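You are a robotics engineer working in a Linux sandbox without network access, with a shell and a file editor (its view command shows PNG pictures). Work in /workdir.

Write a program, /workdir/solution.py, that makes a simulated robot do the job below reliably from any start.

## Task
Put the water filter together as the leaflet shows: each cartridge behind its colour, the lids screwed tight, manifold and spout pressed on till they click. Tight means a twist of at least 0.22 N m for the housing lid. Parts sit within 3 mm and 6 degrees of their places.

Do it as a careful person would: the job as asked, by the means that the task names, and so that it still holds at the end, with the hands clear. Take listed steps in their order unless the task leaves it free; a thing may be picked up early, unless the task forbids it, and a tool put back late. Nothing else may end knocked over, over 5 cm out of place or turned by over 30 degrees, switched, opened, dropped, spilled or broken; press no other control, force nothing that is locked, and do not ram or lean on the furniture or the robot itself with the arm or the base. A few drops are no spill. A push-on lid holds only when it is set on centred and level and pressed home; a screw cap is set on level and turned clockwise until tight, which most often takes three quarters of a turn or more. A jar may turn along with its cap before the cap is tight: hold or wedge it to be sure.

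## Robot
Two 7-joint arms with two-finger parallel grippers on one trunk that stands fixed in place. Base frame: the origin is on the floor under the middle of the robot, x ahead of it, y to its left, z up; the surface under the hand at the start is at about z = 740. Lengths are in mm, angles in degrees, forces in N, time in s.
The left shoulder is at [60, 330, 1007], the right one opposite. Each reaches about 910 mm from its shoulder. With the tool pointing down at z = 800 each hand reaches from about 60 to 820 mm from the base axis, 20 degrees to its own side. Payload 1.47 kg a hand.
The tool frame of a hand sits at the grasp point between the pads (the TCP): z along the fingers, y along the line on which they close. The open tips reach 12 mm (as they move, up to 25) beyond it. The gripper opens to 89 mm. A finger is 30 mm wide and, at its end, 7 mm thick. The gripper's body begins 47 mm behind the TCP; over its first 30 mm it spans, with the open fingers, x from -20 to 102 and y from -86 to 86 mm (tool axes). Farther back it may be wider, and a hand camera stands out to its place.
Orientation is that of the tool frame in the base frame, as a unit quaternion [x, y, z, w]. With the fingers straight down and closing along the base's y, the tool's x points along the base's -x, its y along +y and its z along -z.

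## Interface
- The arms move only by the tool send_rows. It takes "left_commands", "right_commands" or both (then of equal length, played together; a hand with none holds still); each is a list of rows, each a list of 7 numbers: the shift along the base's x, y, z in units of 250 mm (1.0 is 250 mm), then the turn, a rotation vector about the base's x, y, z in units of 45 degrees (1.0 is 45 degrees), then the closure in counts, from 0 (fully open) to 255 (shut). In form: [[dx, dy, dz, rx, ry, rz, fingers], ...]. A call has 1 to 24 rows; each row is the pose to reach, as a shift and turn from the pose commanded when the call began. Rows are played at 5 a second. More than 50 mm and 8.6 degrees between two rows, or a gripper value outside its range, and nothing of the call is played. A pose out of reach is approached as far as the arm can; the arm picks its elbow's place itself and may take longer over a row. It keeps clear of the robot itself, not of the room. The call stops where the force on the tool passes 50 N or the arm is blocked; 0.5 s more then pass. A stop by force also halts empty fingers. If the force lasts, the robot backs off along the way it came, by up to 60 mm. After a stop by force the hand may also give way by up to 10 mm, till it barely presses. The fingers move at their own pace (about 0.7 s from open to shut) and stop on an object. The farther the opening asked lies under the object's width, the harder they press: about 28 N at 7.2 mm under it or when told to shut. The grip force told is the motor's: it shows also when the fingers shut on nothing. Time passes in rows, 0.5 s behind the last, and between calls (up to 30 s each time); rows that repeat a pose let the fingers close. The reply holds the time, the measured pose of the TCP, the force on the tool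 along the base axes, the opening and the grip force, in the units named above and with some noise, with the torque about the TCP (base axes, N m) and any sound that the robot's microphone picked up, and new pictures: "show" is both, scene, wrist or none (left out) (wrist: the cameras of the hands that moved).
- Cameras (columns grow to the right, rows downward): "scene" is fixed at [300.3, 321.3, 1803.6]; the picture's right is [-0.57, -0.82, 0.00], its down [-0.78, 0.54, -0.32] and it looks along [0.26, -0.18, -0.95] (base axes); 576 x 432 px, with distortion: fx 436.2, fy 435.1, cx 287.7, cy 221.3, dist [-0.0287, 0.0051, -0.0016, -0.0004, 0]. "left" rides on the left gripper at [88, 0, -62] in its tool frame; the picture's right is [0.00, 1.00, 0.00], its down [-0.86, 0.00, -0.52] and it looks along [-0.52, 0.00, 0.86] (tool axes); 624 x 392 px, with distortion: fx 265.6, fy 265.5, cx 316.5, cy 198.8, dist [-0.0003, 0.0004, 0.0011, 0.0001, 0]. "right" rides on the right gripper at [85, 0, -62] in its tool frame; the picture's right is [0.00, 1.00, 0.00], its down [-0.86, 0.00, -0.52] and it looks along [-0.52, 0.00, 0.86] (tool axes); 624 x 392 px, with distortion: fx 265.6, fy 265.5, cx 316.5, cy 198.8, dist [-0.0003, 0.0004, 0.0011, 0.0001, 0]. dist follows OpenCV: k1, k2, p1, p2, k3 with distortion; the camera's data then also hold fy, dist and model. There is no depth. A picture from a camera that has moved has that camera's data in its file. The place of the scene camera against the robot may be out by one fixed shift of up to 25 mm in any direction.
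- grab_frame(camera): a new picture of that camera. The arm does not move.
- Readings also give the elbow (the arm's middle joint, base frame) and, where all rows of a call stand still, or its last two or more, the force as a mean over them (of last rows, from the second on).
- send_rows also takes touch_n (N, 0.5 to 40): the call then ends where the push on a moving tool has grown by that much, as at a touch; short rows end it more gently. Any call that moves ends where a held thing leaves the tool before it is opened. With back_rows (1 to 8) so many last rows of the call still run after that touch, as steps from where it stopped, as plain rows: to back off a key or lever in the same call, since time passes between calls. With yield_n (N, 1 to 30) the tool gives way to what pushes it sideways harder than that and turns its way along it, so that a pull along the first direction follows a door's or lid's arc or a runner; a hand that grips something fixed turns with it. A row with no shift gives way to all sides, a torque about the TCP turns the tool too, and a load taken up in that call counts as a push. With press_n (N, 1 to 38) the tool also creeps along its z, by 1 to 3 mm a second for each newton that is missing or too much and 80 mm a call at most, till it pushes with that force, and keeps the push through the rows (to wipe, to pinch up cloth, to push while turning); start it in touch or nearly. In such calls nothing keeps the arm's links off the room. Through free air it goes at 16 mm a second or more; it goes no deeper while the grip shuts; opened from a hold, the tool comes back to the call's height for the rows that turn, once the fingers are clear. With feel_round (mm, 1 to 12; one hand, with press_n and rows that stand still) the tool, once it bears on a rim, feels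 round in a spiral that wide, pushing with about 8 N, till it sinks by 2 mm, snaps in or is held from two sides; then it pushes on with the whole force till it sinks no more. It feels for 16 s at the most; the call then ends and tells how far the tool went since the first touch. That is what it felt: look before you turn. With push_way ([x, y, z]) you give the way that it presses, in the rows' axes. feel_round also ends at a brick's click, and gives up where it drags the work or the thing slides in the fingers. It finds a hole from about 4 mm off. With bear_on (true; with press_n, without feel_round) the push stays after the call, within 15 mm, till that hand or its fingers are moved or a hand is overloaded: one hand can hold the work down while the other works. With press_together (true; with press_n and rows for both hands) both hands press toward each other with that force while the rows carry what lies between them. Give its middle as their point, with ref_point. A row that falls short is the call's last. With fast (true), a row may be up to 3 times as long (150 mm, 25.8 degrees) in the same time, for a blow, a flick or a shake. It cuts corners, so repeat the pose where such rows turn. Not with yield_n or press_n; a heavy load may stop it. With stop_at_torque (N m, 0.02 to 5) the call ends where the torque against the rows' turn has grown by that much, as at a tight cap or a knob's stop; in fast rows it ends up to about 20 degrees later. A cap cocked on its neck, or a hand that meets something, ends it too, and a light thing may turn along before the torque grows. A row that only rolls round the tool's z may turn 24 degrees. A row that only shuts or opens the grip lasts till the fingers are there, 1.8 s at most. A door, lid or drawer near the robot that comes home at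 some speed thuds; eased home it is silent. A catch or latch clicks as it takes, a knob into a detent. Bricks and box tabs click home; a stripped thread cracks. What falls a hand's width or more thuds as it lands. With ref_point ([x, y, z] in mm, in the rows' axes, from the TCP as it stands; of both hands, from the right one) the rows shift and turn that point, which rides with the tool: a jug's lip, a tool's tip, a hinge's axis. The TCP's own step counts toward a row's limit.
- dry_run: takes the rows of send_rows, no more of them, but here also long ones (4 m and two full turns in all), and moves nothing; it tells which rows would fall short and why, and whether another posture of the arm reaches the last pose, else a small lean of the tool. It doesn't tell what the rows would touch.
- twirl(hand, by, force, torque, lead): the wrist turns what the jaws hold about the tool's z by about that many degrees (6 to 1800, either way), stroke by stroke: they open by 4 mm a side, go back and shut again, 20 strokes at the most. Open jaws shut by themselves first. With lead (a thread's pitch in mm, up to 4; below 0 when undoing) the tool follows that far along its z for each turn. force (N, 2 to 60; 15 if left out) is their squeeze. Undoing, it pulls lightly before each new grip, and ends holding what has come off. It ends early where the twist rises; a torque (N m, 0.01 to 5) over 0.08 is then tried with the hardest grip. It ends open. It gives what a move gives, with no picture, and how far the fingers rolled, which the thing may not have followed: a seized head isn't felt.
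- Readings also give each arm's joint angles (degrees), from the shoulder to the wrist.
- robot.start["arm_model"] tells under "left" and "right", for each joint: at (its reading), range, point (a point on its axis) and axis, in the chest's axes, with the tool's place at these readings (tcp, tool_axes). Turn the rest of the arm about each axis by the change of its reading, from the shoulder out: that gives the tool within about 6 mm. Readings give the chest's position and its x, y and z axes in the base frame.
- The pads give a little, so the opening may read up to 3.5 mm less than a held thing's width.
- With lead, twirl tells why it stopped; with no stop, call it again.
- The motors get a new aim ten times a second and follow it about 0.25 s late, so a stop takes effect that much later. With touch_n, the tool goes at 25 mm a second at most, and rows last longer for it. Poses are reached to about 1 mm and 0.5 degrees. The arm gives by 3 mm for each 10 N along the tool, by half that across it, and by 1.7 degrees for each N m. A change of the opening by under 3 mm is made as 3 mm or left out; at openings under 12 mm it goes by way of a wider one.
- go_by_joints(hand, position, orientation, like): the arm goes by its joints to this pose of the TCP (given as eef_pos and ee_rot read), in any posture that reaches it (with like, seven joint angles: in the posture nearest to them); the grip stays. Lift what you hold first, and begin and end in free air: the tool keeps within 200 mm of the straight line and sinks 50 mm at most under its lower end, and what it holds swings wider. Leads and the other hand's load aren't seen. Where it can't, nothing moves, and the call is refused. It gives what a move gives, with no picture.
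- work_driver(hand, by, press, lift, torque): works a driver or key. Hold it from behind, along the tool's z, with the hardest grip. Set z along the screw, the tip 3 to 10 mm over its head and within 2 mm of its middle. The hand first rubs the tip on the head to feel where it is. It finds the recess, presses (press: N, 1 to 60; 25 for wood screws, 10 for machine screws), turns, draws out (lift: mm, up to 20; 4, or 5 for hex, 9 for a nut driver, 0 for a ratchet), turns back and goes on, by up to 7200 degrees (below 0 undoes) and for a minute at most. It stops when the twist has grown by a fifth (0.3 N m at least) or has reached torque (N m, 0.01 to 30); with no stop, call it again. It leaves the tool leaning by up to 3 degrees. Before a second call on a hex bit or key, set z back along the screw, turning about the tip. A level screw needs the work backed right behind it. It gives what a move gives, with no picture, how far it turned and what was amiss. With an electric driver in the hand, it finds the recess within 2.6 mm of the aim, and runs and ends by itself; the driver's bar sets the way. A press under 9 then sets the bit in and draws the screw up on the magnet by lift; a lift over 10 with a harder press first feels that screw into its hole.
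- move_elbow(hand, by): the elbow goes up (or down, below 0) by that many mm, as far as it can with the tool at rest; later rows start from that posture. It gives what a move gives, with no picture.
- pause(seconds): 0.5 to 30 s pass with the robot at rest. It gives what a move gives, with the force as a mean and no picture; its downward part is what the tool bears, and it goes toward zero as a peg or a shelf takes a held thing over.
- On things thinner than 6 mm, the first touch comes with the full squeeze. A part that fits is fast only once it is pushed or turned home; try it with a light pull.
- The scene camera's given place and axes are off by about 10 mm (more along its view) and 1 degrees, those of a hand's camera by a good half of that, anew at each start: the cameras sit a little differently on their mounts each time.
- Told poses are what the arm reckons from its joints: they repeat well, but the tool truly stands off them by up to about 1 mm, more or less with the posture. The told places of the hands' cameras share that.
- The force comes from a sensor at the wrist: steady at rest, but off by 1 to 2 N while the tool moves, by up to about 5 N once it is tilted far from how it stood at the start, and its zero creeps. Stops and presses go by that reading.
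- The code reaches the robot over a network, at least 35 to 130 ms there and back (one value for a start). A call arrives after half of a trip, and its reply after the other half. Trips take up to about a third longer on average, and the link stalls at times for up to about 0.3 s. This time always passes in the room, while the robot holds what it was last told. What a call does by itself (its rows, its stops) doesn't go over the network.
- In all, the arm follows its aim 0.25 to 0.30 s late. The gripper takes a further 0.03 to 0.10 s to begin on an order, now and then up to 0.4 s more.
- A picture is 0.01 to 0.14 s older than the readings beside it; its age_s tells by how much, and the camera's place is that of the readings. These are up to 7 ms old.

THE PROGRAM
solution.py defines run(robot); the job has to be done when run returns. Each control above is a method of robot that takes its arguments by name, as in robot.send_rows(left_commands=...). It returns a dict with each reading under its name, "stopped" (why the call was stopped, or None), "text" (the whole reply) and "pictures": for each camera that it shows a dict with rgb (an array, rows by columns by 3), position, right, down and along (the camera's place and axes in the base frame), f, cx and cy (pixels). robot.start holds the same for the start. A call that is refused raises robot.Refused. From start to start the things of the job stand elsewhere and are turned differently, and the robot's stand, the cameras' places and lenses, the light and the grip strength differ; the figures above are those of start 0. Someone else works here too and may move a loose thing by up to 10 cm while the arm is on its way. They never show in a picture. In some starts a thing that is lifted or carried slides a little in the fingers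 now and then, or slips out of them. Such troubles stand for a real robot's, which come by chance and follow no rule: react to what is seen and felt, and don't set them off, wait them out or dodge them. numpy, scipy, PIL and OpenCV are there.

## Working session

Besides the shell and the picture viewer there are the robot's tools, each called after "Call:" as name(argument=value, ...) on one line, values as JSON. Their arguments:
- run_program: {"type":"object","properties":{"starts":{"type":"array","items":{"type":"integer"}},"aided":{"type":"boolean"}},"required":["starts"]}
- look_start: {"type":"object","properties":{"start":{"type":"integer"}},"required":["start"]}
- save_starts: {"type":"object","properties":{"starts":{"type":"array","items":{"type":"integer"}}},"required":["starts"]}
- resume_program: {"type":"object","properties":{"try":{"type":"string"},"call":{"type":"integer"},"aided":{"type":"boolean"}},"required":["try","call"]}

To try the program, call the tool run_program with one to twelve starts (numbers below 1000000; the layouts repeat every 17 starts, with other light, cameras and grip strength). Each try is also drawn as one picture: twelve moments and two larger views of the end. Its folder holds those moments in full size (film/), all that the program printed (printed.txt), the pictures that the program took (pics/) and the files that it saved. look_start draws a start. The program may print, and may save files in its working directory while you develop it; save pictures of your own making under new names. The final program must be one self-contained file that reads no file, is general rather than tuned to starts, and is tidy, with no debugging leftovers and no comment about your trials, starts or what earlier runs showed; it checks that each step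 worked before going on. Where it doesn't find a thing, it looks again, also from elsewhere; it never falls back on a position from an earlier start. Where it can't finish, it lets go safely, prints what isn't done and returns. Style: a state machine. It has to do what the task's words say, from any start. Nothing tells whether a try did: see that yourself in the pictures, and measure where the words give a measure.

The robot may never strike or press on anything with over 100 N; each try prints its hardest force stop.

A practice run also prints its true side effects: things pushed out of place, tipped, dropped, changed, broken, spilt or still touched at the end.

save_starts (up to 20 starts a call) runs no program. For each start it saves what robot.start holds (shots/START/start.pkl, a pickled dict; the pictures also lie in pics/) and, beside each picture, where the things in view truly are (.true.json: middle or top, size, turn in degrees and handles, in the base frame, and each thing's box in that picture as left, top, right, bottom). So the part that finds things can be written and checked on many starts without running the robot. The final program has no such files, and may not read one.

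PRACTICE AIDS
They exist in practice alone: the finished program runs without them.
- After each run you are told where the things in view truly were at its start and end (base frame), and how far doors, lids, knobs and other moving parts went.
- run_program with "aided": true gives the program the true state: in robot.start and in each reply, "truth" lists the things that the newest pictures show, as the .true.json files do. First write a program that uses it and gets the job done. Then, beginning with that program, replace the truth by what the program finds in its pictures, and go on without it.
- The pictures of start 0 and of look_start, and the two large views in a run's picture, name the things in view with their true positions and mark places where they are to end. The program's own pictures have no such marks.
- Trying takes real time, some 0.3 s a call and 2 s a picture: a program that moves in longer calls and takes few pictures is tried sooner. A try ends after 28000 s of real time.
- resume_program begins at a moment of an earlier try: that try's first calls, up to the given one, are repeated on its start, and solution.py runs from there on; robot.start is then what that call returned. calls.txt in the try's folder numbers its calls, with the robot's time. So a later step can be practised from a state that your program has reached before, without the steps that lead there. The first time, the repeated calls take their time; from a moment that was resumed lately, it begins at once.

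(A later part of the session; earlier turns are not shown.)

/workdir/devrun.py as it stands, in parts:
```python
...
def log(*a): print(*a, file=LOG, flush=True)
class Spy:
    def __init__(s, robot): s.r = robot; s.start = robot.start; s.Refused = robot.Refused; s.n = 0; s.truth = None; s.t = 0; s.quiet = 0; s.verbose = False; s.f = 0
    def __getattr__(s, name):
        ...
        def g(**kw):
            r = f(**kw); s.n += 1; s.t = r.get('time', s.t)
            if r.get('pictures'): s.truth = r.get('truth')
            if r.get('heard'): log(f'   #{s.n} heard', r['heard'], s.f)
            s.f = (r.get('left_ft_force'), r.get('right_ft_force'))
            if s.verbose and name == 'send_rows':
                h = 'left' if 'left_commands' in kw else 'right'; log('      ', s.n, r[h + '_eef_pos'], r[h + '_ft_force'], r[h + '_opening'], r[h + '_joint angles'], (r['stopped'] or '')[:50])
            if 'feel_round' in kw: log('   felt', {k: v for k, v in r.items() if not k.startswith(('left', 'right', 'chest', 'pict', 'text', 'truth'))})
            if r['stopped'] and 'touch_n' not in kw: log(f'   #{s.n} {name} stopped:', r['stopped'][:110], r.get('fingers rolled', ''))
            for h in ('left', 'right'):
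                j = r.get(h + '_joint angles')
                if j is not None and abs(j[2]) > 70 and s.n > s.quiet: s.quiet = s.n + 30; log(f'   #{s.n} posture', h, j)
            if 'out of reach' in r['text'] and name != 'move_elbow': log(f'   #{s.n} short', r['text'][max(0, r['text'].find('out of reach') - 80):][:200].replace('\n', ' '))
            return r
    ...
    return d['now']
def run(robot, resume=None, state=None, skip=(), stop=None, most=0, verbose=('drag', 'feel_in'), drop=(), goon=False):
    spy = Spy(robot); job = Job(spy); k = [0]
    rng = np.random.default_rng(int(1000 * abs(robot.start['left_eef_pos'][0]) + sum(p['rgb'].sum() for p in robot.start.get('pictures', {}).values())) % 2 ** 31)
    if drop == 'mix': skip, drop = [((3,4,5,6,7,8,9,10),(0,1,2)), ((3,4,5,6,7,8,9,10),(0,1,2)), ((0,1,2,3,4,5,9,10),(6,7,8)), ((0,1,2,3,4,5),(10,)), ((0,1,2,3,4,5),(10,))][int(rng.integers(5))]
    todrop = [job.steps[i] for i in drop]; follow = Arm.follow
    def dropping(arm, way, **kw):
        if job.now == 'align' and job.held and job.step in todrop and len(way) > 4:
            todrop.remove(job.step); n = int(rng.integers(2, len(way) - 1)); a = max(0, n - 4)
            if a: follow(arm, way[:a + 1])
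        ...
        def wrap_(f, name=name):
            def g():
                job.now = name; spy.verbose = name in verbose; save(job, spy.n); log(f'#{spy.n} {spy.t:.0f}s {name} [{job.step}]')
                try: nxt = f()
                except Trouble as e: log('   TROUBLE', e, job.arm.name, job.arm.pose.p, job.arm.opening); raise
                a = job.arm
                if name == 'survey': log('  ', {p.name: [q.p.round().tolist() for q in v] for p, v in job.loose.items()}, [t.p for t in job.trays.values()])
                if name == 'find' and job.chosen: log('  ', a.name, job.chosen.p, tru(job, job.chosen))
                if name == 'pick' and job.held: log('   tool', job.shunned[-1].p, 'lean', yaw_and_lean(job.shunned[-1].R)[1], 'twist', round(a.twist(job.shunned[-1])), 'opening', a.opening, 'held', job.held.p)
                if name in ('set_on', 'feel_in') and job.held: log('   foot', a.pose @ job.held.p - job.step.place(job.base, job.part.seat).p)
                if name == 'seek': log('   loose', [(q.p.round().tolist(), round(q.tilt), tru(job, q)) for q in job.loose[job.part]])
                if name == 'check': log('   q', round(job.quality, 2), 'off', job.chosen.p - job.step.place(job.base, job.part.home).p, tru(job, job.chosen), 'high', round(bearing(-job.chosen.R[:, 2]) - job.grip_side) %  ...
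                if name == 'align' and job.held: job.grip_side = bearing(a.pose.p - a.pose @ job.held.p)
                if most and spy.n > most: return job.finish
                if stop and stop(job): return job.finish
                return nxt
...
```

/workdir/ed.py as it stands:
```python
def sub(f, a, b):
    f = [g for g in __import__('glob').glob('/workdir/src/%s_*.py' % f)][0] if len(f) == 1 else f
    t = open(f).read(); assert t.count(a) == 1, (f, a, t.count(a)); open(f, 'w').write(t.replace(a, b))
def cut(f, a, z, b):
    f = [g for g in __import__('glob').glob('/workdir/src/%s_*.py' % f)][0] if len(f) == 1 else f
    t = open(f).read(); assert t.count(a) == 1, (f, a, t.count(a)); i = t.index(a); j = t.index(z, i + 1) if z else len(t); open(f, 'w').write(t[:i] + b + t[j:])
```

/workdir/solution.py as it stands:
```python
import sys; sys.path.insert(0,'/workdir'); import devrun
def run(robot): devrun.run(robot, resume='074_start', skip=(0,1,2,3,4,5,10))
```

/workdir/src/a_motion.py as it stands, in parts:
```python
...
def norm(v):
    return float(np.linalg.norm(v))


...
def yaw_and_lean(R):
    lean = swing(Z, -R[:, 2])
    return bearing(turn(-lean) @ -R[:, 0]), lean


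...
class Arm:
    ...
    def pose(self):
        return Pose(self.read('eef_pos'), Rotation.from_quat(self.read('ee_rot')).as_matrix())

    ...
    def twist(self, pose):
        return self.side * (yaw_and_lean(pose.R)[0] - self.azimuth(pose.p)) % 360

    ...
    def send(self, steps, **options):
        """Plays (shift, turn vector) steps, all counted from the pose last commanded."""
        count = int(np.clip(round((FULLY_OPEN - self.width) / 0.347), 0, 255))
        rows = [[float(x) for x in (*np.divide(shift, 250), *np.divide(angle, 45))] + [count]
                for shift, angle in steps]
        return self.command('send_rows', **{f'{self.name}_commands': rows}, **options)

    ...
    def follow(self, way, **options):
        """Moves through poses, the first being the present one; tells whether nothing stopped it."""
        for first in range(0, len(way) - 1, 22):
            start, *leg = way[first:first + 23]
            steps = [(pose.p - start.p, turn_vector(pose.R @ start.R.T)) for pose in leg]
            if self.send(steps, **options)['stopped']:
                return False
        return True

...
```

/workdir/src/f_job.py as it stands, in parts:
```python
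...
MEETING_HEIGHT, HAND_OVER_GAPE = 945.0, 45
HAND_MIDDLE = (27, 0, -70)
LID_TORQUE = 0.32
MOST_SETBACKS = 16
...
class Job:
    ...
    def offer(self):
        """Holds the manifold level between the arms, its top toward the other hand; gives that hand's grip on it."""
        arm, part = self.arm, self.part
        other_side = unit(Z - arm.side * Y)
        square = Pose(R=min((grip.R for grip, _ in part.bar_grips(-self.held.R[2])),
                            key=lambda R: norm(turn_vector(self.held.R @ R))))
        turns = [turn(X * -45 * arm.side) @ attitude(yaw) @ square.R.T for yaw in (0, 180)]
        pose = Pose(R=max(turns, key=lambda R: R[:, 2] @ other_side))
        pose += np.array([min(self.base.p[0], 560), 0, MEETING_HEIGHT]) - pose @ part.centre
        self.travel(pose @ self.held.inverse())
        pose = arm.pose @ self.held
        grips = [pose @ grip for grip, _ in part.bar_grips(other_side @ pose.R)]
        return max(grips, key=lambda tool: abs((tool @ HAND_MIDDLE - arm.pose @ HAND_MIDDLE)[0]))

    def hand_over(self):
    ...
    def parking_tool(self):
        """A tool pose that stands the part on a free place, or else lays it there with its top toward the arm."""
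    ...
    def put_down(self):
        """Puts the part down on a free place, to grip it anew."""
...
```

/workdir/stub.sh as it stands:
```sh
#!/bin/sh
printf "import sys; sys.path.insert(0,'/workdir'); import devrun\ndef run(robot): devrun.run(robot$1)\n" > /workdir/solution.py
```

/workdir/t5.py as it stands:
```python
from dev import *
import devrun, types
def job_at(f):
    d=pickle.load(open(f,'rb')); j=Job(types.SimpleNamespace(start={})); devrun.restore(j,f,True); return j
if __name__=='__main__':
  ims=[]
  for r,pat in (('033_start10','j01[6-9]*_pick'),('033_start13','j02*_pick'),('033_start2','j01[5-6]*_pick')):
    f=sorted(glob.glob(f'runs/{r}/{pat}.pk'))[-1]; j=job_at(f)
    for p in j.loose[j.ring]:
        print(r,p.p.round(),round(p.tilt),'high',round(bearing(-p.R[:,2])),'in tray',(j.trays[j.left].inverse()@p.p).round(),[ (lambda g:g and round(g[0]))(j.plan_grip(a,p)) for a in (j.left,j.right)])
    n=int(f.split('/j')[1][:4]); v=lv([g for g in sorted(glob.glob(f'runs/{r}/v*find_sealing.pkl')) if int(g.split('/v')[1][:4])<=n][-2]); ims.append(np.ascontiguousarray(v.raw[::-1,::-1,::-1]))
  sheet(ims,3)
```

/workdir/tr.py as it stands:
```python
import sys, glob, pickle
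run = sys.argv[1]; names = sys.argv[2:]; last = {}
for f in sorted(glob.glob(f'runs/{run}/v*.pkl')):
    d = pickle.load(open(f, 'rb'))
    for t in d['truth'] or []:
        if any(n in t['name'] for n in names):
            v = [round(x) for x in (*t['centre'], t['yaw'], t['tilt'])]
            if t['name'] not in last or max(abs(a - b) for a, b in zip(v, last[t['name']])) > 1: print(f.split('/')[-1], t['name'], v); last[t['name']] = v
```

Call:
resume_program(try="074_start71", call=156, aided=true)

```text
start 71: the program ran to its end; ended at 587 s after 50 calls; force stops 0; side effects: none; picture: runs/078_start71/film.png
truly, at the start (base frame, mm): water filter base middle [572.0, 159.0, 817.0], turned -94.0 degrees; sediment cartridge middle [632.0, 481.0, 796.0], turned -70.0 degrees; sealing ring middle [636.0, 635.0, 742.0], turned 162.0 degrees; carbon cartridge middle [628.0, 365.0, 796.0], turned 31.0 degrees; sealing ring middle [763.0, 517.0, 742.0], turned -46.0 degrees; mineral cartridge middle [645.0, 543.0, 796.0], turned -90.0 degrees; sealing ring middle [501.0, 584.0, 758.0], turned -178.0 degrees; housing lid middle [489.0, -89.0, 772.0], turned 84.0 degrees; housing lid middle [507.0, -166.0, 772.0], turned -89.0 degrees; housing lid middle [508.0, -249.0, 772.0], turned -89.0 degrees; pipe manifold middle [597.0, -164.0, 767.0], turned -89.0 degrees; swivel spout middle [672.0, -159.0, 795.0], turned -179.0 degrees; cartridge tray middle [585.0, 460.0, 748.0], turned -90.0 degrees; filter lid tray middle [582.0, -165.0, 758.0], turned -89.0 degrees
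truly, at the end (base frame, mm): water filter base middle [570.0, 160.0, 817.0], turned -96.0 degrees; sediment cartridge middle [632.0, 481.0, 796.0], turned -70.0 degrees; sealing ring middle [636.0, 635.0, 742.0], turned 162.0 degrees; carbon cartridge middle [628.0, 365.0, 796.0], turned 31.0 degrees; sealing ring middle [763.0, 517.0, 742.0], turned -46.0 degrees; mineral cartridge middle [645.0, 543.0, 796.0], turned -90.0 degrees; sealing ring middle [501.0, 584.0, 758.0], turned -178.0 degrees; housing lid middle [590.0, 263.0, 866.0], turned -132.0 degrees; housing lid middle [581.0, 179.0, 866.0], turned 65.0 degrees; housing lid middle [573.0, 94.0, 866.0], turned 114.0 degrees; pipe manifold middle [578.0, 149.0, 902.0], turned -96.0 degrees; swivel spout middle [672.0, -159.0, 795.0], turned -179.0 degrees; cartridge tray middle [585.0, 460.0, 748.0], turned -90.0 degrees
```

```bash
cd /workdir && grep -v "^      " runs/077_start72/log.txt | grep -v "   >" | cut -c1-200 | head -70; python tr.py 077_start72 base manifold
```

```text
resume /workdir/runs/074_start72/j0188_seek.pk 0.47320508075692513
#0 0s seek [manifold]
   loose [([458.0, -21.0, 763.0], 109, 'err [-0.3  0.1  0.8] tilt 108.5/113'), ([595.0, -218.0, 746.0], 0, 'err [ 156.1 -199.5   11. ] tilt 0.0/113')]
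#8 582s find [manifold]
   TROUBLE it is not where it was seen right [430.8 -89.1 885.2] 88.8
#17 632s recover [manifold]
   #21 posture right [94.1, -31.6, -74.2, 102.4, -29.7, 87.5, -96.2]
#22 659s find [manifold]
   TROUBLE it is not where it was seen right [ 595.4 -218.4  959.8] 88.8
#30 676s recover [manifold]
#35 696s find [manifold]
   right [ 594.3 -269.1  746. ] err [ 155.3 -250.1   11. ] tilt 0.0/113
#35 696s sweep [manifold]
#43 711s find [manifold]
   TROUBLE it is not where it was seen right [429.4 -87.7 888.2] 88.8
#51 752s recover [manifold]
#53 768s find [manifold]
   TROUBLE it is not where it was seen left [651.   91.3 952.8] 88.8
#63 794s recover [manifold]
#65 822s find [manifold]
   left [ 594.3 -269.1  746. ] err [ 155.3 -250.1   11. ] tilt 0.0/113
#65 822s sweep [manifold]
#77 849s find [manifold]
   right [458.  -21.4 764.9] err [-0.2 -0.2  0.8] tilt 112.9/113
#85 888s pick [manifold]
   tool [431.8 -30.3 773.4] lean [ -3.7 -22.6   0. ] twist 136 opening 15.1 held [11.8 21.  17.1]
#99 924s align [manifold]
#99 924s hand_over [manifold]
   #104 posture left [110.2, -39.2, -80.7, 131.6, 3.8, 33.8, -158.8]
#109 953s put_down [manifold]
   #110 short , -96.2, 87.5, -77.4, 71.3, -88.7] left_elbow: [353.0, 301.8, 1054.1] left hand out of reach, approached as far as the arm can: row 16 (row 16: joint 1 at its end (1 is at the shoulder);
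   TROUBLE the arm did not get through left [ 490.4 -154.6  811.8] 24.0
#110 958s recover [manifold]
   #112 short , -92.1, 85.5, -72.7, 76.1, -89.8] left_elbow: [347.1, 300.9, 1080.9] left hand out of reach, approached as far as the arm can: row 1 (row 1: joint 1 at its end (1 is at the shoulder); s
#113 964s put_down [manifold]
   #114 short , -90.6, 81.0, -65.1, 86.9, -84.5] left_elbow: [328.9, 299.9, 1131.0] left hand out of reach, approached as far as the arm can: row 8 (row 8: joint 1 at its end (1 is at the shoulder); s
   TROUBLE the arm did not get through left [ 498.8 -115.4  946.4] 24.0
#114 968s recover [manifold]
   #115 short , -90.3, 79.9, -64.6, 87.7, -85.0] left_elbow: [327.8, 299.0, 1133.1] left hand out of reach, approached as far as the arm can: row 2 (row 2: joint 1 at its end (1 is at the shoulder); s
#117 977s put_down [manifold]
#124 994s find [manifold]
   right [ 515.4 -201.9  746. ] err [-0.6  0.1  0. ] tilt 0.0/0
#136 1020s pick [manifold]
   tool [ 515.1 -202.   775.3] lean [ 0. -0.  0.] twist 185 opening 24.0 held [ 0.7 -0.  29.5]
#149 1048s align [manifold]
   hold [ 0.7 -0.  29.5] d [0. 0. 0.] [0. 0. 0.] before err [-0.7 -0.4  0. ] tilt 0.4/0 after err [-0.7 -0.4  0. ] tilt 0.4/0 0.71
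   hold [ 0.7 -0.  29.5] d [0. 0. 0.] [0. 0. 0.] before err [-0.2 -0.9 -0.7] tilt 0.2/0 after err [-0.2 -0.9 -0.7] tilt 0.2/0 0.74
#162 1067s set_on [manifold]
   foot [-0.4 -0.3  4.5]
#165 1072s lift_off [manifold]
#166 1074s align [manifold]
   hold [ 0.5 -0.  33.6] d [-0.2 -0.   4.1] [0. 0. 0.] before err [-0.8 -0.2  5.3] tilt 0.4/0 after err [-0.9 -0.4  1.2] tilt 0.4/0 0.77
   hold [ 0.5 -0.  33.6] d [0. 0. 0.] [0. 0. 0.] before err [-1.1 -0.4  1.1] tilt 0.1/0 after err [-1.1 -0.4  1.1] tilt 0.1/0 0.77
#172 1082s set_on [manifold]
   foot [-0.3 -0.3  0.9]
#174 1086s press [manifold]
   #179 heard snap ([0.2, -0.9, -0.1], [-2.4, -1.5, 15.7])
#182 1095s check [manifold]
   q 0.77 off [ 0.4 -0.5  1. ] err [-0.6 -0.   1. ] tilt 0.7/0 high 255
#186 1102s finish [manifold]
v0002_seek_manifold.pkl water filter base [571, 50, 817, -98, 0]
v0002_seek_manifold.pkl pipe manifold [439, -19, 756, -97, 113]
v0130_find_manifold.pkl water filter base [560, 105, 817, -106, 0]
v0130_find_manifold.pkl pipe manifold [516, -202, 767, -169, 0]
v0151_align_manifold.pkl pipe manifold [491, 99, 928, -98, 0]
v0153_align_manifold.pkl pipe manifold [437, 49, 931, -98, 1]
v0155_align_manifold.pkl pipe manifold [453, 158, 932, -98, 0]
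v0157_align_manifold.pkl pipe manifold [486, 164, 928, -106, 0]
v0168_align_manifold.pkl pipe manifold [487, 163, 922, -106, 0]
v0170_align_manifold.pkl pipe manifold [487, 163, 927, -106, 0]
v0184_check_manifold.pkl pipe manifold [566, 93, 902, -106, 0]
```

View /workdir/runs/077_start72/film.png

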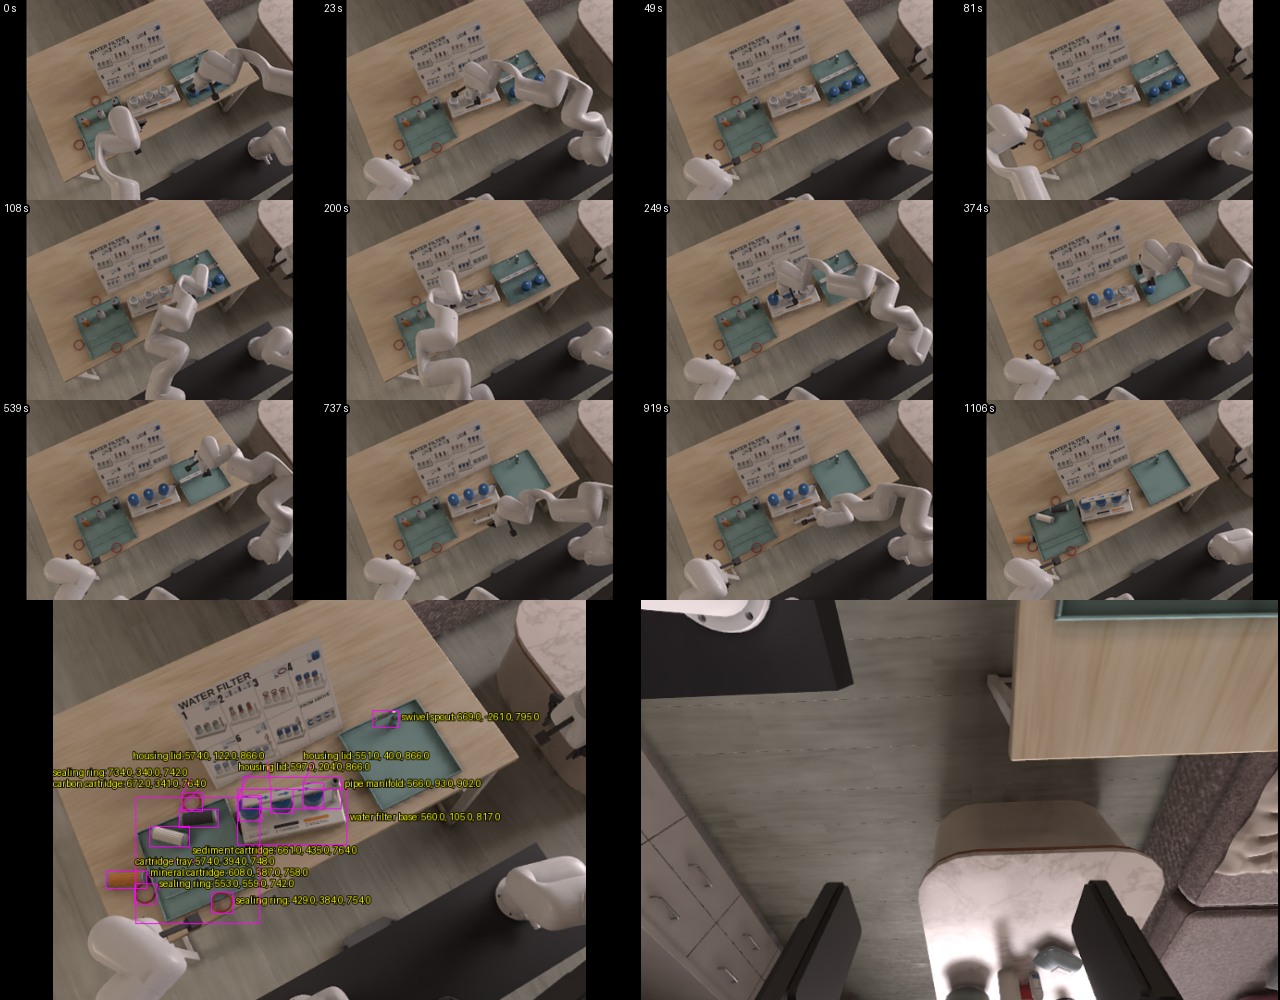

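```bash
cd /workdir && grep -c " short " runs/0[5-7]*/log.txt | grep -v ":0" | tr '\n' ' '; echo; grep -h "posture" runs/07[4-8]*/log.txt | wc -l; grep -A3 "hand_over \[" runs/0[67]*/log.txt | grep -E "posture|short" | cut -c1-140; python - <<'E'
from ed import *
sub('devrun.py',"            if s.verbose and name == 'send_rows':","""            if s.watch and name in ('send_rows', 'go_by_joints'):
                T = s.r.grab_frame(camera='scene').get('truth') or []; log('      watch', s.n, name, [(t['name'][-8:], t['centre'], t['yaw']) for t in T if 'base' in t['name'] or 'manif' in t['name']], r['left_eef_pos'], r['left_joint angles'], r['right_eef_pos'], r['right_joint angles'])
            if s.verbose and name == 'send_rows':""")
sub('devrun.py',"s.verbose = False; s.f = 0","s.verbose = False; s.f = 0; s.watch = False")
sub('devrun.py',"drop=(), goon=False):","drop=(), goon=False, watch=()):")
sub('devrun.py',"spy.verbose = name in verbose;","spy.verbose = name in verbose; spy.watch = name in watch;")
E
./stub.sh ", resume='077_start72', skip=(0,1,2,3,4,5,10), watch=('hand_over','put_down','recover'), most=14"; sed -n '284,290p' runs/077_start72/calls.txt
```

```text
runs/055_start42/log.txt:12 runs/068_start67/log.txt:31 runs/074_start70/log.txt:16 runs/076_start70/log.txt:3 runs/077_start72/log.txt:4 
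18
runs/064_start58/log.txt-   #35 posture right [95.1, -23.3, -75.6, 119.9, 25.3, 54.0, -175.4]
runs/065_start66/log.txt-   #32 posture left [-58.7, 39.6, 91.1, 130.7, 1.2, 28.1, -156.7]
runs/067_start63/log.txt-   #36 posture right [113.0, -38.9, -83.2, 129.2, 2.9, 34.2, -158.1]
runs/072_start51/log.txt-   #30 posture left [-42.3, 46.9, 77.7, 112.4, -13.2, 36.3, -142.2]
runs/073_start67/log.txt-   #83 posture right [110.7, -36.8, -77.4, 141.4, 7.0, 22.6, -157.7]
runs/074_start70/log.txt-   #212 posture left [106.0, -57.9, -74.0, 141.8, -30.8, 34.6, -128.4]
runs/074_start70/log.txt-   #218 short , -94.5, 69.7, -70.6, 88.1, -34.3] left_elbow: [343.9, 300.0, 1091.0] left hand out of reach, approac
runs/074_start74/log.txt-   #321 posture left [174.6, -47.2, -115.4, 110.2, -51.6, 58.0, -78.9]
runs/074_start75/log.txt-   #203 posture right [113.1, -38.6, -83.3, 128.7, 3.1, 35.0, -158.5]
runs/074_start79/log.txt-   #229 posture right [105.9, -29.0, -72.4, 141.0, 25.4, 25.7, -171.2]
runs/076_start70/log.txt-   #41 posture left [175.0, -74.0, -92.6, 69.5, -72.3, 89.2, -33.6]
runs/076_start70/log.txt-   #41 short , -92.6, 69.5, -72.3, 89.2, -33.6] left_elbow: [346.2, 303.0, 1086.1] left hand out of reach, approach
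runs/077_start72/log.txt-   #104 posture left [110.2, -39.2, -80.7, 131.6, 3.8, 33.8, -158.8]
runs/077_start72/log.txt-   #110 short , -96.2, 87.5, -77.4, 71.3, -88.7] left_elbow: [353.0, 301.8, 1054.1] left hand out of reach, approac
284 920.3 s send_rows
285 921.5 s send_rows
286 923.4 s send_rows
287 924.3 s send_rows
288 929.5 s send_rows
289 930.4 s send_rows
290 933.0 s go_by_joints
```

Call:
resume_program(try="077_start72", call=287, aided=true)

```text
start 72: the program ran to its end; ended at 996 s after 46 calls; force stops 0; side effects: none; picture: runs/079_start72/film.png
truly, at the start (base frame, mm): water filter base middle [574.0, 50.0, 817.0], turned -97.0 degrees; sediment cartridge middle [629.0, 342.0, 796.0], turned -115.0 degrees; sealing ring middle [544.0, 525.0, 742.0], turned -15.0 degrees; carbon cartridge middle [642.0, 247.0, 796.0], turned 162.0 degrees; sealing ring middle [429.0, 348.0, 757.0], turned -29.0 degrees; mineral cartridge middle [630.0, 438.0, 796.0], turned -91.0 degrees; sealing ring middle [734.0, 340.0, 742.0], turned 173.0 degrees; housing lid middle [506.0, -179.0, 772.0], turned -91.0 degrees; housing lid middle [504.0, -262.0, 772.0], turned -91.0 degrees; housing lid middle [503.0, -345.0, 772.0], turned -91.0 degrees; pipe manifold middle [594.0, -264.0, 767.0], turned -91.0 degrees; swivel spout middle [669.0, -262.0, 795.0], turned 179.0 degrees; filter lid tray middle [579.0, -263.0, 758.0], turned -91.0 degrees; cartridge tray middle [568.0, 357.0, 748.0], turned -91.0 degrees
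truly, at the end (base frame, mm): water filter base middle [548.0, 117.0, 817.0], turned -112.0 degrees; sediment cartridge middle [638.0, 388.0, 796.0], turned -118.0 degrees; sealing ring middle [552.0, 573.0, 742.0], turned -12.0 degrees; carbon cartridge middle [645.0, 292.0, 796.0], turned 158.0 degrees; sealing ring middle [429.0, 390.0, 753.0], turned 2.0 degrees; mineral cartridge middle [645.0, 484.0, 796.0], turned -95.0 degrees; sealing ring middle [737.0, 341.0, 742.0], turned 169.0 degrees; housing lid middle [595.0, 212.0, 866.0], turned 48.0 degrees; housing lid middle [532.0, 54.0, 866.0], turned 58.0 degrees; housing lid middle [564.0, 133.0, 866.0], turned 117.0 degrees; pipe manifold middle [490.0, -170.0, 767.0], turned 10.0 degrees; swivel spout middle [669.0, -261.0, 795.0], turned 179.0 degrees; cartridge tray middle [579.0, 407.0, 748.0], turned -95.0 degrees
```

```bash
cd /workdir && cut -c1-300 runs/079_start72/log.txt | sed 's/send_rows//' | head -36; python - <<'E'
from t5 import *
import glob
f=sorted(glob.glob('runs/079_start72/j*put_down.pk'))[0]; j=job_at(f); t=j.parking_tool(); a=j.arm
print(f,a.name,a.pose.p,yaw_and_lean(a.pose.R),a.twist(a.pose),t.p,yaw_and_lean(t.R),a.twist(t),j.held.p)
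E
```

```text
resume /workdir/runs/077_start72/j0099_align.pk 0.273205080756893
#0 0s align [manifold]
#0 0s hand_over [manifold]
      watch 1  [('ter base', [571.0, 50.0, 817.0], -98.0), ('manifold', [561.0, 2.0, 933.0], 180.0)] [329.4, 500.1, 1069.9] [32.7, -48.9, -41.6, 126.6, -30.0, 93.3, -87.2] [549.5, -11.2, 945.5] [28.7, 14.8, -8.5, 111.8, 59.6, 52.7, -16.9]
      watch 2  [('ter base', [571.0, 50.0, 817.0], -98.0), ('manifold', [560.0, 2.0, 946.0], 180.0)] [329.4, 500.1, 1069.9] [32.7, -48.8, -41.6, 126.6, -30.0, 93.3, -87.3] [548.6, -10.9, 957.9] [28.8, 13.6, -8.7, 111.4, 58.4, 53.5, -15.2]
      watch 3 go_by_joints [('ter base', [571.0, 50.0, 817.0], -98.0), ('manifold', [560.0, 2.0, 945.0], 180.0)] [519.2, 330.5, 1070.9] [12.7, -3.9, -12.2, 104.1, -1.0, 79.8, -119.3] [548.7, -11.0, 957.5] [28.8, 13.7, -8.7, 111.4, 58.4, 53.5, -15.3]
      watch 4  [('ter base', [571.0, 50.0, 817.0], -98.0), ('manifold', [560.0, 2.0, 945.0], 180.0)] [476.7, 104.7, 1047.1] [82.6, -24.9, -63.1, 126.3, 25.9, 52.7, -174.8] [548.8, -11.1, 957.7] [28.8, 13.6, -8.7, 111.4, 58.4, 53.5, -15.3]
      watch 5  [('ter base', [571.0, 50.0, 817.0], -98.0), ('manifold', [560.0, 2.0, 945.0], 180.0)] [475.6, 42.9, 987.5] [110.6, -40.9, -80.8, 131.4, 0.5, 33.9, -156.1] [548.7, -11.1, 957.5] [28.8, 13.7, -8.6, 111.4, 58.4, 53.5, -15.3]
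   #5 posture left [110.6, -40.9, -80.8, 131.4, 0.5, 33.9, -156.1]
      watch 6  [('ter base', [571.0, 50.0, 817.0], -98.0), ('manifold', [560.0, 2.0, 945.0], 180.0)] [475.6, 11.8, 957.7] [120.4, -40.3, -88.1, 131.6, 0.5, 27.4, -156.0] [548.7, -11.1, 957.6] [28.8, 13.7, -8.6, 111.4, 58.4, 53.5, -15.3]
      watch 7  [('ter base', [571.0, 50.0, 817.0], -98.0), ('manifold', [560.0, 1.0, 945.0], -180.0)] [475.5, 12.1, 957.4] [120.3, -40.2, -88.1, 131.6, 0.5, 27.4, -155.9] [549.0, -11.7, 957.9] [28.7, 13.7, -8.7, 111.3, 58.3, 53.7, -15.2]
      watch 8  [('ter base', [571.0, 50.0, 817.0], -98.0), ('manifold', [560.0, 1.0, 945.0], -180.0)] [475.4, 11.9, 957.5] [120.4, -40.3, -88.2, 131.6, 0.5, 27.4, -156.0] [549.0, -11.7, 957.9] [28.7, 13.7, -8.7, 111.3, 58.3, 53.7, -15.2]
      watch 9  [('ter base', [571.0, 50.0, 817.0], -98.0), ('manifold', [560.0, 0.0, 945.0], 180.0)] [475.4, 11.7, 957.2] [120.5, -40.3, -88.2, 131.6, 0.5, 27.4, -156.0] [548.0, -102.4, 1049.7] [22.1, 4.1, -13.9, 108.7, 49.5, 68.7, -11.1]
      watch 10  [('ter base', [571.0, 50.0, 817.0], -98.0), ('manifold', [560.0, 0.0, 945.0], 180.0)] [475.2, 11.4, 957.2] [120.5, -40.3, -88.2, 131.6, 0.5, 27.3, -156.0] [330.4, -500.7, 1070.1] [12.5, -38.5, -31.7, 127.7, -18.8, 86.6, -99.7]
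#10 954s put_down [manifold]
      watch 11  [('ter base', [571.0, 50.0, 817.0], -98.0), ('manifold', [575.0, -145.0, 794.0], -170.0)] [491.4, -156.3, 812.0] [175.3, -85.5, -90.3, 86.6, -83.7, 76.9, -88.2] [330.9, -500.2, 1070.3] [12.5, -38.3, -31.5, 127.6, -18.8, 86.6, -99.5]
   #11 short , -90.3, 86.6, -83.7, 76.9, -88.2] left_elbow: [354.9, 301.1, 1029.9] left hand out of reach, approached as far as the arm can: row 16 (row 16: joint 1 at its end (1 is at the shoulder); short by 21.0
   TROUBLE the arm did not get through left [ 491.4 -156.3  812. ] 24.0
   > manifold: the arm did not get through
#11 960s recover [manifold]
      watch 12  [('ter base', [571.0, 50.0, 817.0], -98.0), ('manifold', [577.0, -143.0, 829.0], -170.0)] [493.2, -154.7, 847.7] [175.4, -78.3, -92.5, 85.8, -76.0, 75.4, -89.0] [330.8, -500.3, 1070.3] [12.5, -38.3, -31.5, 127.6, -18.8, 86.6, -99.5]
   #12 short , -92.5, 85.8, -76.0, 75.4, -89.0] left_elbow: [351.0, 300.9, 1063.9] left hand out of reach, approached as far as the arm can: row 8 (row 8: joint 1 at its end (1 is at the shoulder); short by 5.0 mm
      watch 13  [('ter base', [571.0, 50.0, 817.0], -98.0), ('manifold', [578.0, -142.0, 849.0], -170.0)] [493.9, -153.8, 867.5] [175.5, -75.5, -92.5, 85.1, -73.1, 75.9, -89.6] [330.8, -500.3, 1070.4] [12.5, -38.3, -31.5, 127.6, -18.8, 86.6, -99.5]
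   #13 short , -92.5, 85.1, -73.1, 75.9, -89.6] left_elbow: [347.1, 300.2, 1078.1] left hand out of reach, approached as far as the arm can: row 1 (row 1: joint 1 at its end (1 is at the shoulder); short by 10.0 m
      watch 14  [('ter base', [548.0, 117.0, 817.0], -112.0), ('manifold', [580.0, 12.0, 1009.0], -157.0)] [501.0, -19.2, 1030.8] [155.5, -61.0, -76.9, 91.2, -59.7, 91.4, -82.4] [330.9, -500.3, 1070.3] [12.5, -38.4, -31.5, 127.6, -18.9, 86.6, -99.5]
      watch 15 go_by_joints [('ter base', [548.0, 117.0, 817.0], -112.0), ('manifold', [563.0, 404.0, 1046.0], -120.0)] [520.2, 330.5, 1069.4] [14.3, -4.0, -13.8, 104.5, -1.0, 79.3, -119.2] [330.8, -500.3, 1070.3] [12.5, -38.3, -31.5, 127.6, -18.8, 86.6, -99.5]
#15 970s finish [manifold]
#15 970s put_down [manifold]
      watch 16  [('ter base', [548.0, 117.0, 817.0], -112.0), ('manifold', [482.0, 6.0, 928.0], -24.0)] [561.1, -27.9, 949.5] [38.3, 31.4, -5.0, 76.7, 5.0, 73.7, 8.8] [330.8, -500.3, 1070.4] [12.5, -38.4, -31.5, 127.6, -18.9, 86.6, -99.5]
      watch 17  [('ter base', [548.0, 117.0, 817.0], -112.0), ('manifold', [490.0, -171.0, 787.0], 11.0)] [575.2, -155.7, 805.7] [44.6, 67.8, -6.6, 37.5, 9.5, 77.4, 50.3] [330.9, -500.4, 1070.3] [12.5, -38.3, -31.5, 127.6, -18.8, 86.6, -99.5]
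      watch 18  [('ter base', [548.0, 117.0, 817.0], -112.0), ('manifold', [490.0, -170.0, 768.0], 11.0)] [575.2, -155.0, 785.9] [44.5, 68.8, -6.4, 38.8, 9.6, 75.2, 50.0] [330.8, -500.4, 1070.3] [12.5, -38.3, -31.5, 127.6, -18.8, 86.6, -99.5]
      watch 19  [('ter base', [548.0, 117.0, 817.0], -112.0), ('manifold', [490.0, -170.0, 768.0], 10.0)] [575.0, -155.1, 785.6] [44.4, 69.0, -6.3, 38.6, 9.6, 75.3, 49.9] [330.8, -500.4, 1070.3] [12.5, -38.3, -31.5, 127.6, -18.8, 86.6, -99.5]
      watch 20  [('ter base', [548.0, 117.0, 817.0], -112.0), ('manifold', [490.0, -170.0, 767.0], 10.0)] [575.0, -155.1, 785.5] [44.4, 69.0, -6.3, 38.5, 9.6, 75.3, 49.9] [330.8, -500.4, 1070.3] [12.5, -38.3, -31.5, 127.6, -18.8, 86.6, -99.5]
      watch 21  [('ter base', [548.0, 117.0, 817.0], -112.0), ('manifold', [490.0, -170.0, 767.0], 10.0)] [575.7, -155.5, 817.2] [44.1, 67.8, -6.2, 35.5, 9.4, 79.3, 50.3] [330.8, -500.4, 1070.3] [12.5, -38.3, -31.5, 127.6, -18.8, 86.6, -99.5]
      watch 22  [('ter base', [548.0, 117.0, 817.0], -112.0), ('manifold', [490.0, -170.0, 767.0], 10.0)] [342.3, 465.9, 1055.3] [23.6, -42.2, -34.6, 130.8, -22.1, 86.2, -84.3] [330.8, -500.8, 1070.5] [12.5, -38.3, -31.5, 127.6, -18.8, 86.6, -99.5]
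      watch 23  [('ter base', [548.0, 117.0, 817.0], -112.0), ('manifold', [490.0, -170.0, 767.0], 10.0)] [329.6, 500.2, 1068.8] [23.4, -43.7, -37.8, 127.5, -24.6, 89.4, -93.0] [330.6, -501.1, 1070.5] [12.5, -38.3, -31.5, 127.6, -18.9, 86.6, -99.5]
runs/079_start72/j0010_put_down.pk left [475.2  11.4 957.2] (4.485858330353465e-19, array([-45.4,   0.2,   0. ])) 37.50050676437538 [ 497.4 -224.1  781.4] (14.292071436429524, array([ 0., -0.,  0.])) 66.00721745413252 [-85.3  -0.   37.4]
```

```bash
cd /workdir; grep -l move_elbow tmp/src_*/a_motion.py fallback_0*.py 2>/dev/null; grep -h -B8 -A6 move_elbow fallback_036.py | head -40; grep -l move_elbow runs/*/calls.txt | tr '\n' ' '
cat > t31.py <<'E'
import sys; sys.path.insert(0,'/workdir')
def run(robot):
    print(robot.start['left_joint angles'], robot.start['left_elbow'], robot.start['left_eef_pos'])
    d=robot.dry_run(left_commands=[[0.1,-0.9,-0.6,0,0,0,255]]); print({k:v for k,v in d.items() if k not in ('pictures',)})
    for by in (300,300):
        r=robot.move_elbow(hand='left',by=by); print(r['left_joint angles'], r['left_elbow'], r['left_eef_pos'], r['left_opening'], r['stopped'], r['time'], r['text'][-200:])
    d=robot.dry_run(left_commands=[[0.1,-0.9,-0.6,0,0,0,255]]); print(d['text'])
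E
cp t31.py solution.py; sed -n '295,300p' runs/077_start72/calls.txt
```

```text
runs/023_start0/calls.txt runs/024_start0/calls.txt runs/024_start1/calls.txt runs/024_start2/calls.txt runs/024_start3/calls.txt runs/025_start1/calls.txt runs/026_start0/calls.txt runs/027_start1/calls.txt runs/028_start0/calls.txt runs/029_start0/calls.txt runs/029_start1/calls.txt runs/029_start4/calls.txt runs/029_start5/calls.txt runs/029_start6/calls.txt runs/029_start7/calls.txt runs/030_start4/calls.txt runs/031_start7/calls.txt runs/032_start5/calls.txt 295 947.9 s send_rows
296 949.4 s send_rows
297 953.0 s send_rows
298 957.7 s send_rows
299 960.0 s send_rows
300 961.0 s send_rows
```

Call:
resume_program(try="077_start72", call=297, aided=true)

```text
start 72: the program ran to its end; ended at 956 s after 4 calls; force stops 0; side effects: wf manifold is still touched; picture: runs/080_start72/film.png
truly, at the start (base frame, mm): water filter base middle [574.0, 50.0, 817.0], turned -97.0 degrees; sediment cartridge middle [629.0, 342.0, 796.0], turned -115.0 degrees; sealing ring middle [544.0, 525.0, 742.0], turned -15.0 degrees; carbon cartridge middle [642.0, 247.0, 796.0], turned 162.0 degrees; sealing ring middle [429.0, 348.0, 757.0], turned -29.0 degrees; mineral cartridge middle [630.0, 438.0, 796.0], turned -91.0 degrees; sealing ring middle [734.0, 340.0, 742.0], turned 173.0 degrees; housing lid middle [506.0, -179.0, 772.0], turned -91.0 degrees; housing lid middle [504.0, -262.0, 772.0], turned -91.0 degrees; housing lid middle [503.0, -345.0, 772.0], turned -91.0 degrees; pipe manifold middle [594.0, -264.0, 767.0], turned -91.0 degrees; swivel spout middle [669.0, -262.0, 795.0], turned 179.0 degrees; filter lid tray middle [579.0, -263.0,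 758.0], turned -91.0 degrees; cartridge tray middle [568.0, 357.0, 748.0], turned -91.0 degrees
truly, at the end (base frame, mm): water filter base middle [571.0, 50.0, 817.0], turned -98.0 degrees; sediment cartridge middle [629.0, 342.0, 796.0], turned -115.0 degrees; sealing ring middle [544.0, 525.0, 742.0], turned -15.0 degrees; carbon cartridge middle [642.0, 247.0, 796.0], turned 162.0 degrees; mineral cartridge middle [630.0, 438.0, 796.0], turned -91.0 degrees; sealing ring middle [734.0, 340.0, 742.0], turned 173.0 degrees; housing lid middle [595.0, 153.0, 866.0], turned 61.0 degrees; housing lid middle [571.0, -15.0, 866.0], turned 71.0 degrees; housing lid middle [583.0, 69.0, 866.0], turned 130.0 degrees; pipe manifold middle [560.0, 2.0, 945.0], turned -180.0 degrees; swivel spout middle [669.0, -261.0, 795.0], turned 179.0 degrees; filter lid tray middle [579.0, -263.0, 758.0], turned -91.0 degrees; water filter leaflet middle [830.0, 50.0, 873.0], turned -90.0 degrees; cartridge tray middle [568.0, 357.0, 748.0], turned -91.0 degrees
g ring', 'centre': [544.0, 525.0, 742.0], 'size': [57.0, 57.0, 5.0], 'yaw': -15.0, 'tilt': 0, 'foot_top_z': [740.0, 745.0]}, {'name': 'carbon cartridge', 'centre': [642.0, 247.0, 796.0], 'size': [37.0, 37.0, 100.0], 'yaw': 162.0, 'tilt': 0, 'foot_top_z': [746.0, 846.0]}, {'name': 'sealing ring', 'centre': [429.0, 348.0, 757.0], 'size': [57.0, 57.0, 5.0], 'yaw': -29.0, 'tilt': 31, 'foot_top_z': [735.0, 778.0]}, {'name': 'mineral cartridge', 'centre': [630.0, 438.0, 796.0], 'size': [37.0, 37.0, 100.0], 'yaw': -91.0, 'tilt': 0, 'foot_top_z': [746.0, 846.0]}, {'name': 'sealing ring', 'centre': [734.0, 340.0, 742.0], 'size': [57.0, 57.0, 5.0], 'yaw': 173.0, 'tilt': 0, 'foot_top_z': [740.0, 745.0]}, {'name': 'housing lid', 'centre':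 [595.0, 153.0, 866.0], 'size': [56.0, 56.0, 53.0], 'yaw': 61.0, 'tilt': 0, 'foot_top_z': [840.0, 893.0]}, {'name': 'housing lid', 'centre': [571.0, -15.0, 866.0], 'size': [56.0, 56.0, 53.0], 'yaw': 71.0, 'tilt': 0, 'foot_top_z': [840.0, 893.0]}, {'name': 'housing lid', 'centre': [583.0, 69.0, 866.0], 'size': [56.0, 56.0, 53.0], 'yaw': 130.0, 'tilt': 0, 'foot_top_z': [840.0, 893.0]}, {'name': 'pipe manifold', 'centre': [560.0, 2.0, 945.0], 'size': [256.0, 24.0, 42.0], 'yaw': -180.0, 'tilt': 46, 'foot_top_z': [922.0, 969.0]}, {'name': 'swivel spout', 'centre': [669.0, -261.0, 795.0], 'size': [18.0, 84.0, 99.0], 'yaw': 179.0, 'tilt': 1, 'foot_top_z': [744.0, 845.0]}, {'name': 'filter lid tray', 'centre': [579.0, -263.0, 758.0], 'size': [270.0, 270.0, 36.0], 'yaw': -91.0, 'tilt': 0, 'foot_top_z': [740.0, 776.0]}, {'name': 'water filter leaflet', 'centre': [830.0, 50.0, 873.0], 'size': [420.0, 193.0, 265.0], 'yaw': -90.0, 'tilt': 0, 'foot_top_z': [740.0, 1005.0]}, {'name': 'cartridge tray', 'centre': [568.0, 357.0, 748.0], 'size': [270.0, 270.0, 16.0], 'yaw': -91.0, 'tilt': 0, 'foot_top_z': [740.0, 756.0]}]}
[120.3, -27.0, -89.1, 130.6, 26.6, 30.3, -175.1] [172.1, 418.1, 1268.0] [475.5, 12.4, 955.9] 24.0 None 954.5 ht_joint angles: [12.7, -38.3, -31.5, 127.6, -19.0, 86.7, -99.4]
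right_elbow: [-77.1, -389.2, 1265.0]
chest position: [0.0, 0.1, 1007.2]
chest axes: [[1.0, 0.0, 0.0], [0.0, 1.0, 0.0], [0.0, 0.0, 1.0]]
[120.3, -27.1, -89.1, 130.6, 26.5, 30.3, -175.0] [172.1, 418.1, 1268.0] [475.3, 12.2, 956.0] 24.0 None 955.5 ht_joint angles: [12.7, -38.3, -31.5, 127.6, -19.0, 86.7, -99.4]
right_elbow: [-77.1, -389.2, 1265.0]
chest position: [0.0, 0.1, 1007.2]
chest axes: [[1.0, 0.0, 0.0], [0.0, 1.0, 0.0], [0.0, 0.0, 1.0]]
every row is in reach
```

```bash
cd /workdir && python - <<'E'
from ed import *
sub('f','''        return max(grips, key=lambda tool: abs((tool @ HAND_MIDDLE - arm.pose @ HAND_MIDDLE)[0]))
''','''        return max((tool for tool in grips if tool.R[0, 0] > 0), key=lambda tool: abs(tool.p[0] - arm.pose.p[0]))
''')
sub('f',"HAND_MIDDLE = (27, 0, -70)\n","")
sub('f','''        """Holds the manifold level between the arms, its top toward the other hand; gives that hand's grip on it."""
''','''        """Holds the manifold level between the arms, its top toward the other hand.

        Gives that hand's grip on it, with the camera on the far side, where the wrist has room to roll.
        """
''')
sub('a','''            if self.send(steps, **options)['stopped']:
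''','''            if self.send(steps, **options)['stopped'] or norm(self.pose.p - leg[-1].p) > 25:
''')
sub('a','''tells whether nothing stopped it."""''','''tells whether it got through."""''')
E
grep -n "\.go(\|\.follow(" src/*.py | cut -c1-170; ./stub.sh ", resume='077_start72', skip=(0,1,2,3,4,5,10), watch=('hand_over','put_down','recover')"
```

```text
src/a_motion.py:226:        return self.follow(self.way_to(goal, stride), **options)
src/a_motion.py:243:            self.go(goal)
src/a_motion.py:251:            if self.go(goal, stride, touch_n=force) or norm(self.pose.p - before) < 0.7:
src/f_job.py:169:        self.arrive(self.arm.go(goal), goal)
src/f_job.py:211:        self.arrive(arm.follow(way), goal)
src/f_job.py:218:        self.arrive(self.arm.go(goal, 5, touch_n=8), goal)
src/f_job.py:381:            self.go(arm.within_reach(tool))
src/f_job.py:486:            arm.go(start + Z * rise, stride)
src/f_job.py:488:                arm.go(start, 4)
src/f_job.py:524:        arm.go(arm.pose + way, 3, press_n=4, push_way=[0, 0, -1])
src/f_job.py:623:        if taker.go(tool @ back) and taker.lower(tool, 4, 4) < 2.5:
src/f_job.py:630:        self.arm.go(self.arm.pose @ back)
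src/f_job.py:631:        self.arm.go(self.out_of_the_way())
src/f_job.py:694:        self.go(self.arm.within_reach(self.arm.pose + Z * 30))
src/f_job.py:728:                arm.go(Pose(arm.pose @ self.held.p, place.R) @ self.held.inverse(), 2)
src/f_job.py:737:        free = self.arm.go(self.arm.pose + Z * (self.part.entry + 14 - self.height_held()), 3, touch_n=7)
src/f_job.py:825:        self.go(tool + Z * 28)
src/f_job.py:832:        self.arm.go(self.arm.within_reach(self.arm.pose + Z * 40), 5, touch_n=8)
```

Call:
resume_program(try="077_start72", call=287, aided=true)

```text
start 72: the program ran to its end; ended at 1053 s after 77 calls; force stops 0; side effects: none; picture: runs/081_start72/film.png
truly, at the start (base frame, mm): water filter base middle [574.0, 50.0, 817.0], turned -97.0 degrees; sediment cartridge middle [629.0, 342.0, 796.0], turned -115.0 degrees; sealing ring middle [544.0, 525.0, 742.0], turned -15.0 degrees; carbon cartridge middle [642.0, 247.0, 796.0], turned 162.0 degrees; sealing ring middle [429.0, 348.0, 757.0], turned -29.0 degrees; mineral cartridge middle [630.0, 438.0, 796.0], turned -91.0 degrees; sealing ring middle [734.0, 340.0, 742.0], turned 173.0 degrees; housing lid middle [506.0, -179.0, 772.0], turned -91.0 degrees; housing lid middle [504.0, -262.0, 772.0], turned -91.0 degrees; housing lid middle [503.0, -345.0, 772.0], turned -91.0 degrees; pipe manifold middle [594.0, -264.0, 767.0], turned -91.0 degrees; swivel spout middle [669.0, -262.0, 795.0], turned 179.0 degrees; filter lid tray middle [579.0, -263.0, 758.0], turned -91.0 degrees; cartridge tray middle [568.0, 357.0, 748.0], turned -91.0 degrees
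truly, at the end (base frame, mm): water filter base middle [571.0, 50.0, 817.0], turned -98.0 degrees; sediment cartridge middle [629.0, 342.0, 796.0], turned -115.0 degrees; sealing ring middle [544.0, 525.0, 742.0], turned -15.0 degrees; carbon cartridge middle [642.0, 247.0, 796.0], turned 162.0 degrees; sealing ring middle [429.0, 348.0, 757.0], turned -29.0 degrees; mineral cartridge middle [630.0, 438.0, 796.0], turned -91.0 degrees; sealing ring middle [734.0, 340.0, 742.0], turned 173.0 degrees; housing lid middle [595.0, 153.0, 866.0], turned 61.0 degrees; housing lid middle [571.0, -15.0, 866.0], turned 71.0 degrees; housing lid middle [583.0, 69.0, 866.0], turned 130.0 degrees; pipe manifold middle [579.0, 39.0, 902.0], turned -98.0 degrees; swivel spout middle [652.0, -311.0, 795.0], turned 170.0 degrees; cartridge tray middle [568.0, 357.0, 748.0], turned -91.0 degrees; filter lid tray middle [563.0, -299.0, 758.0], turned -101.0 degrees
```

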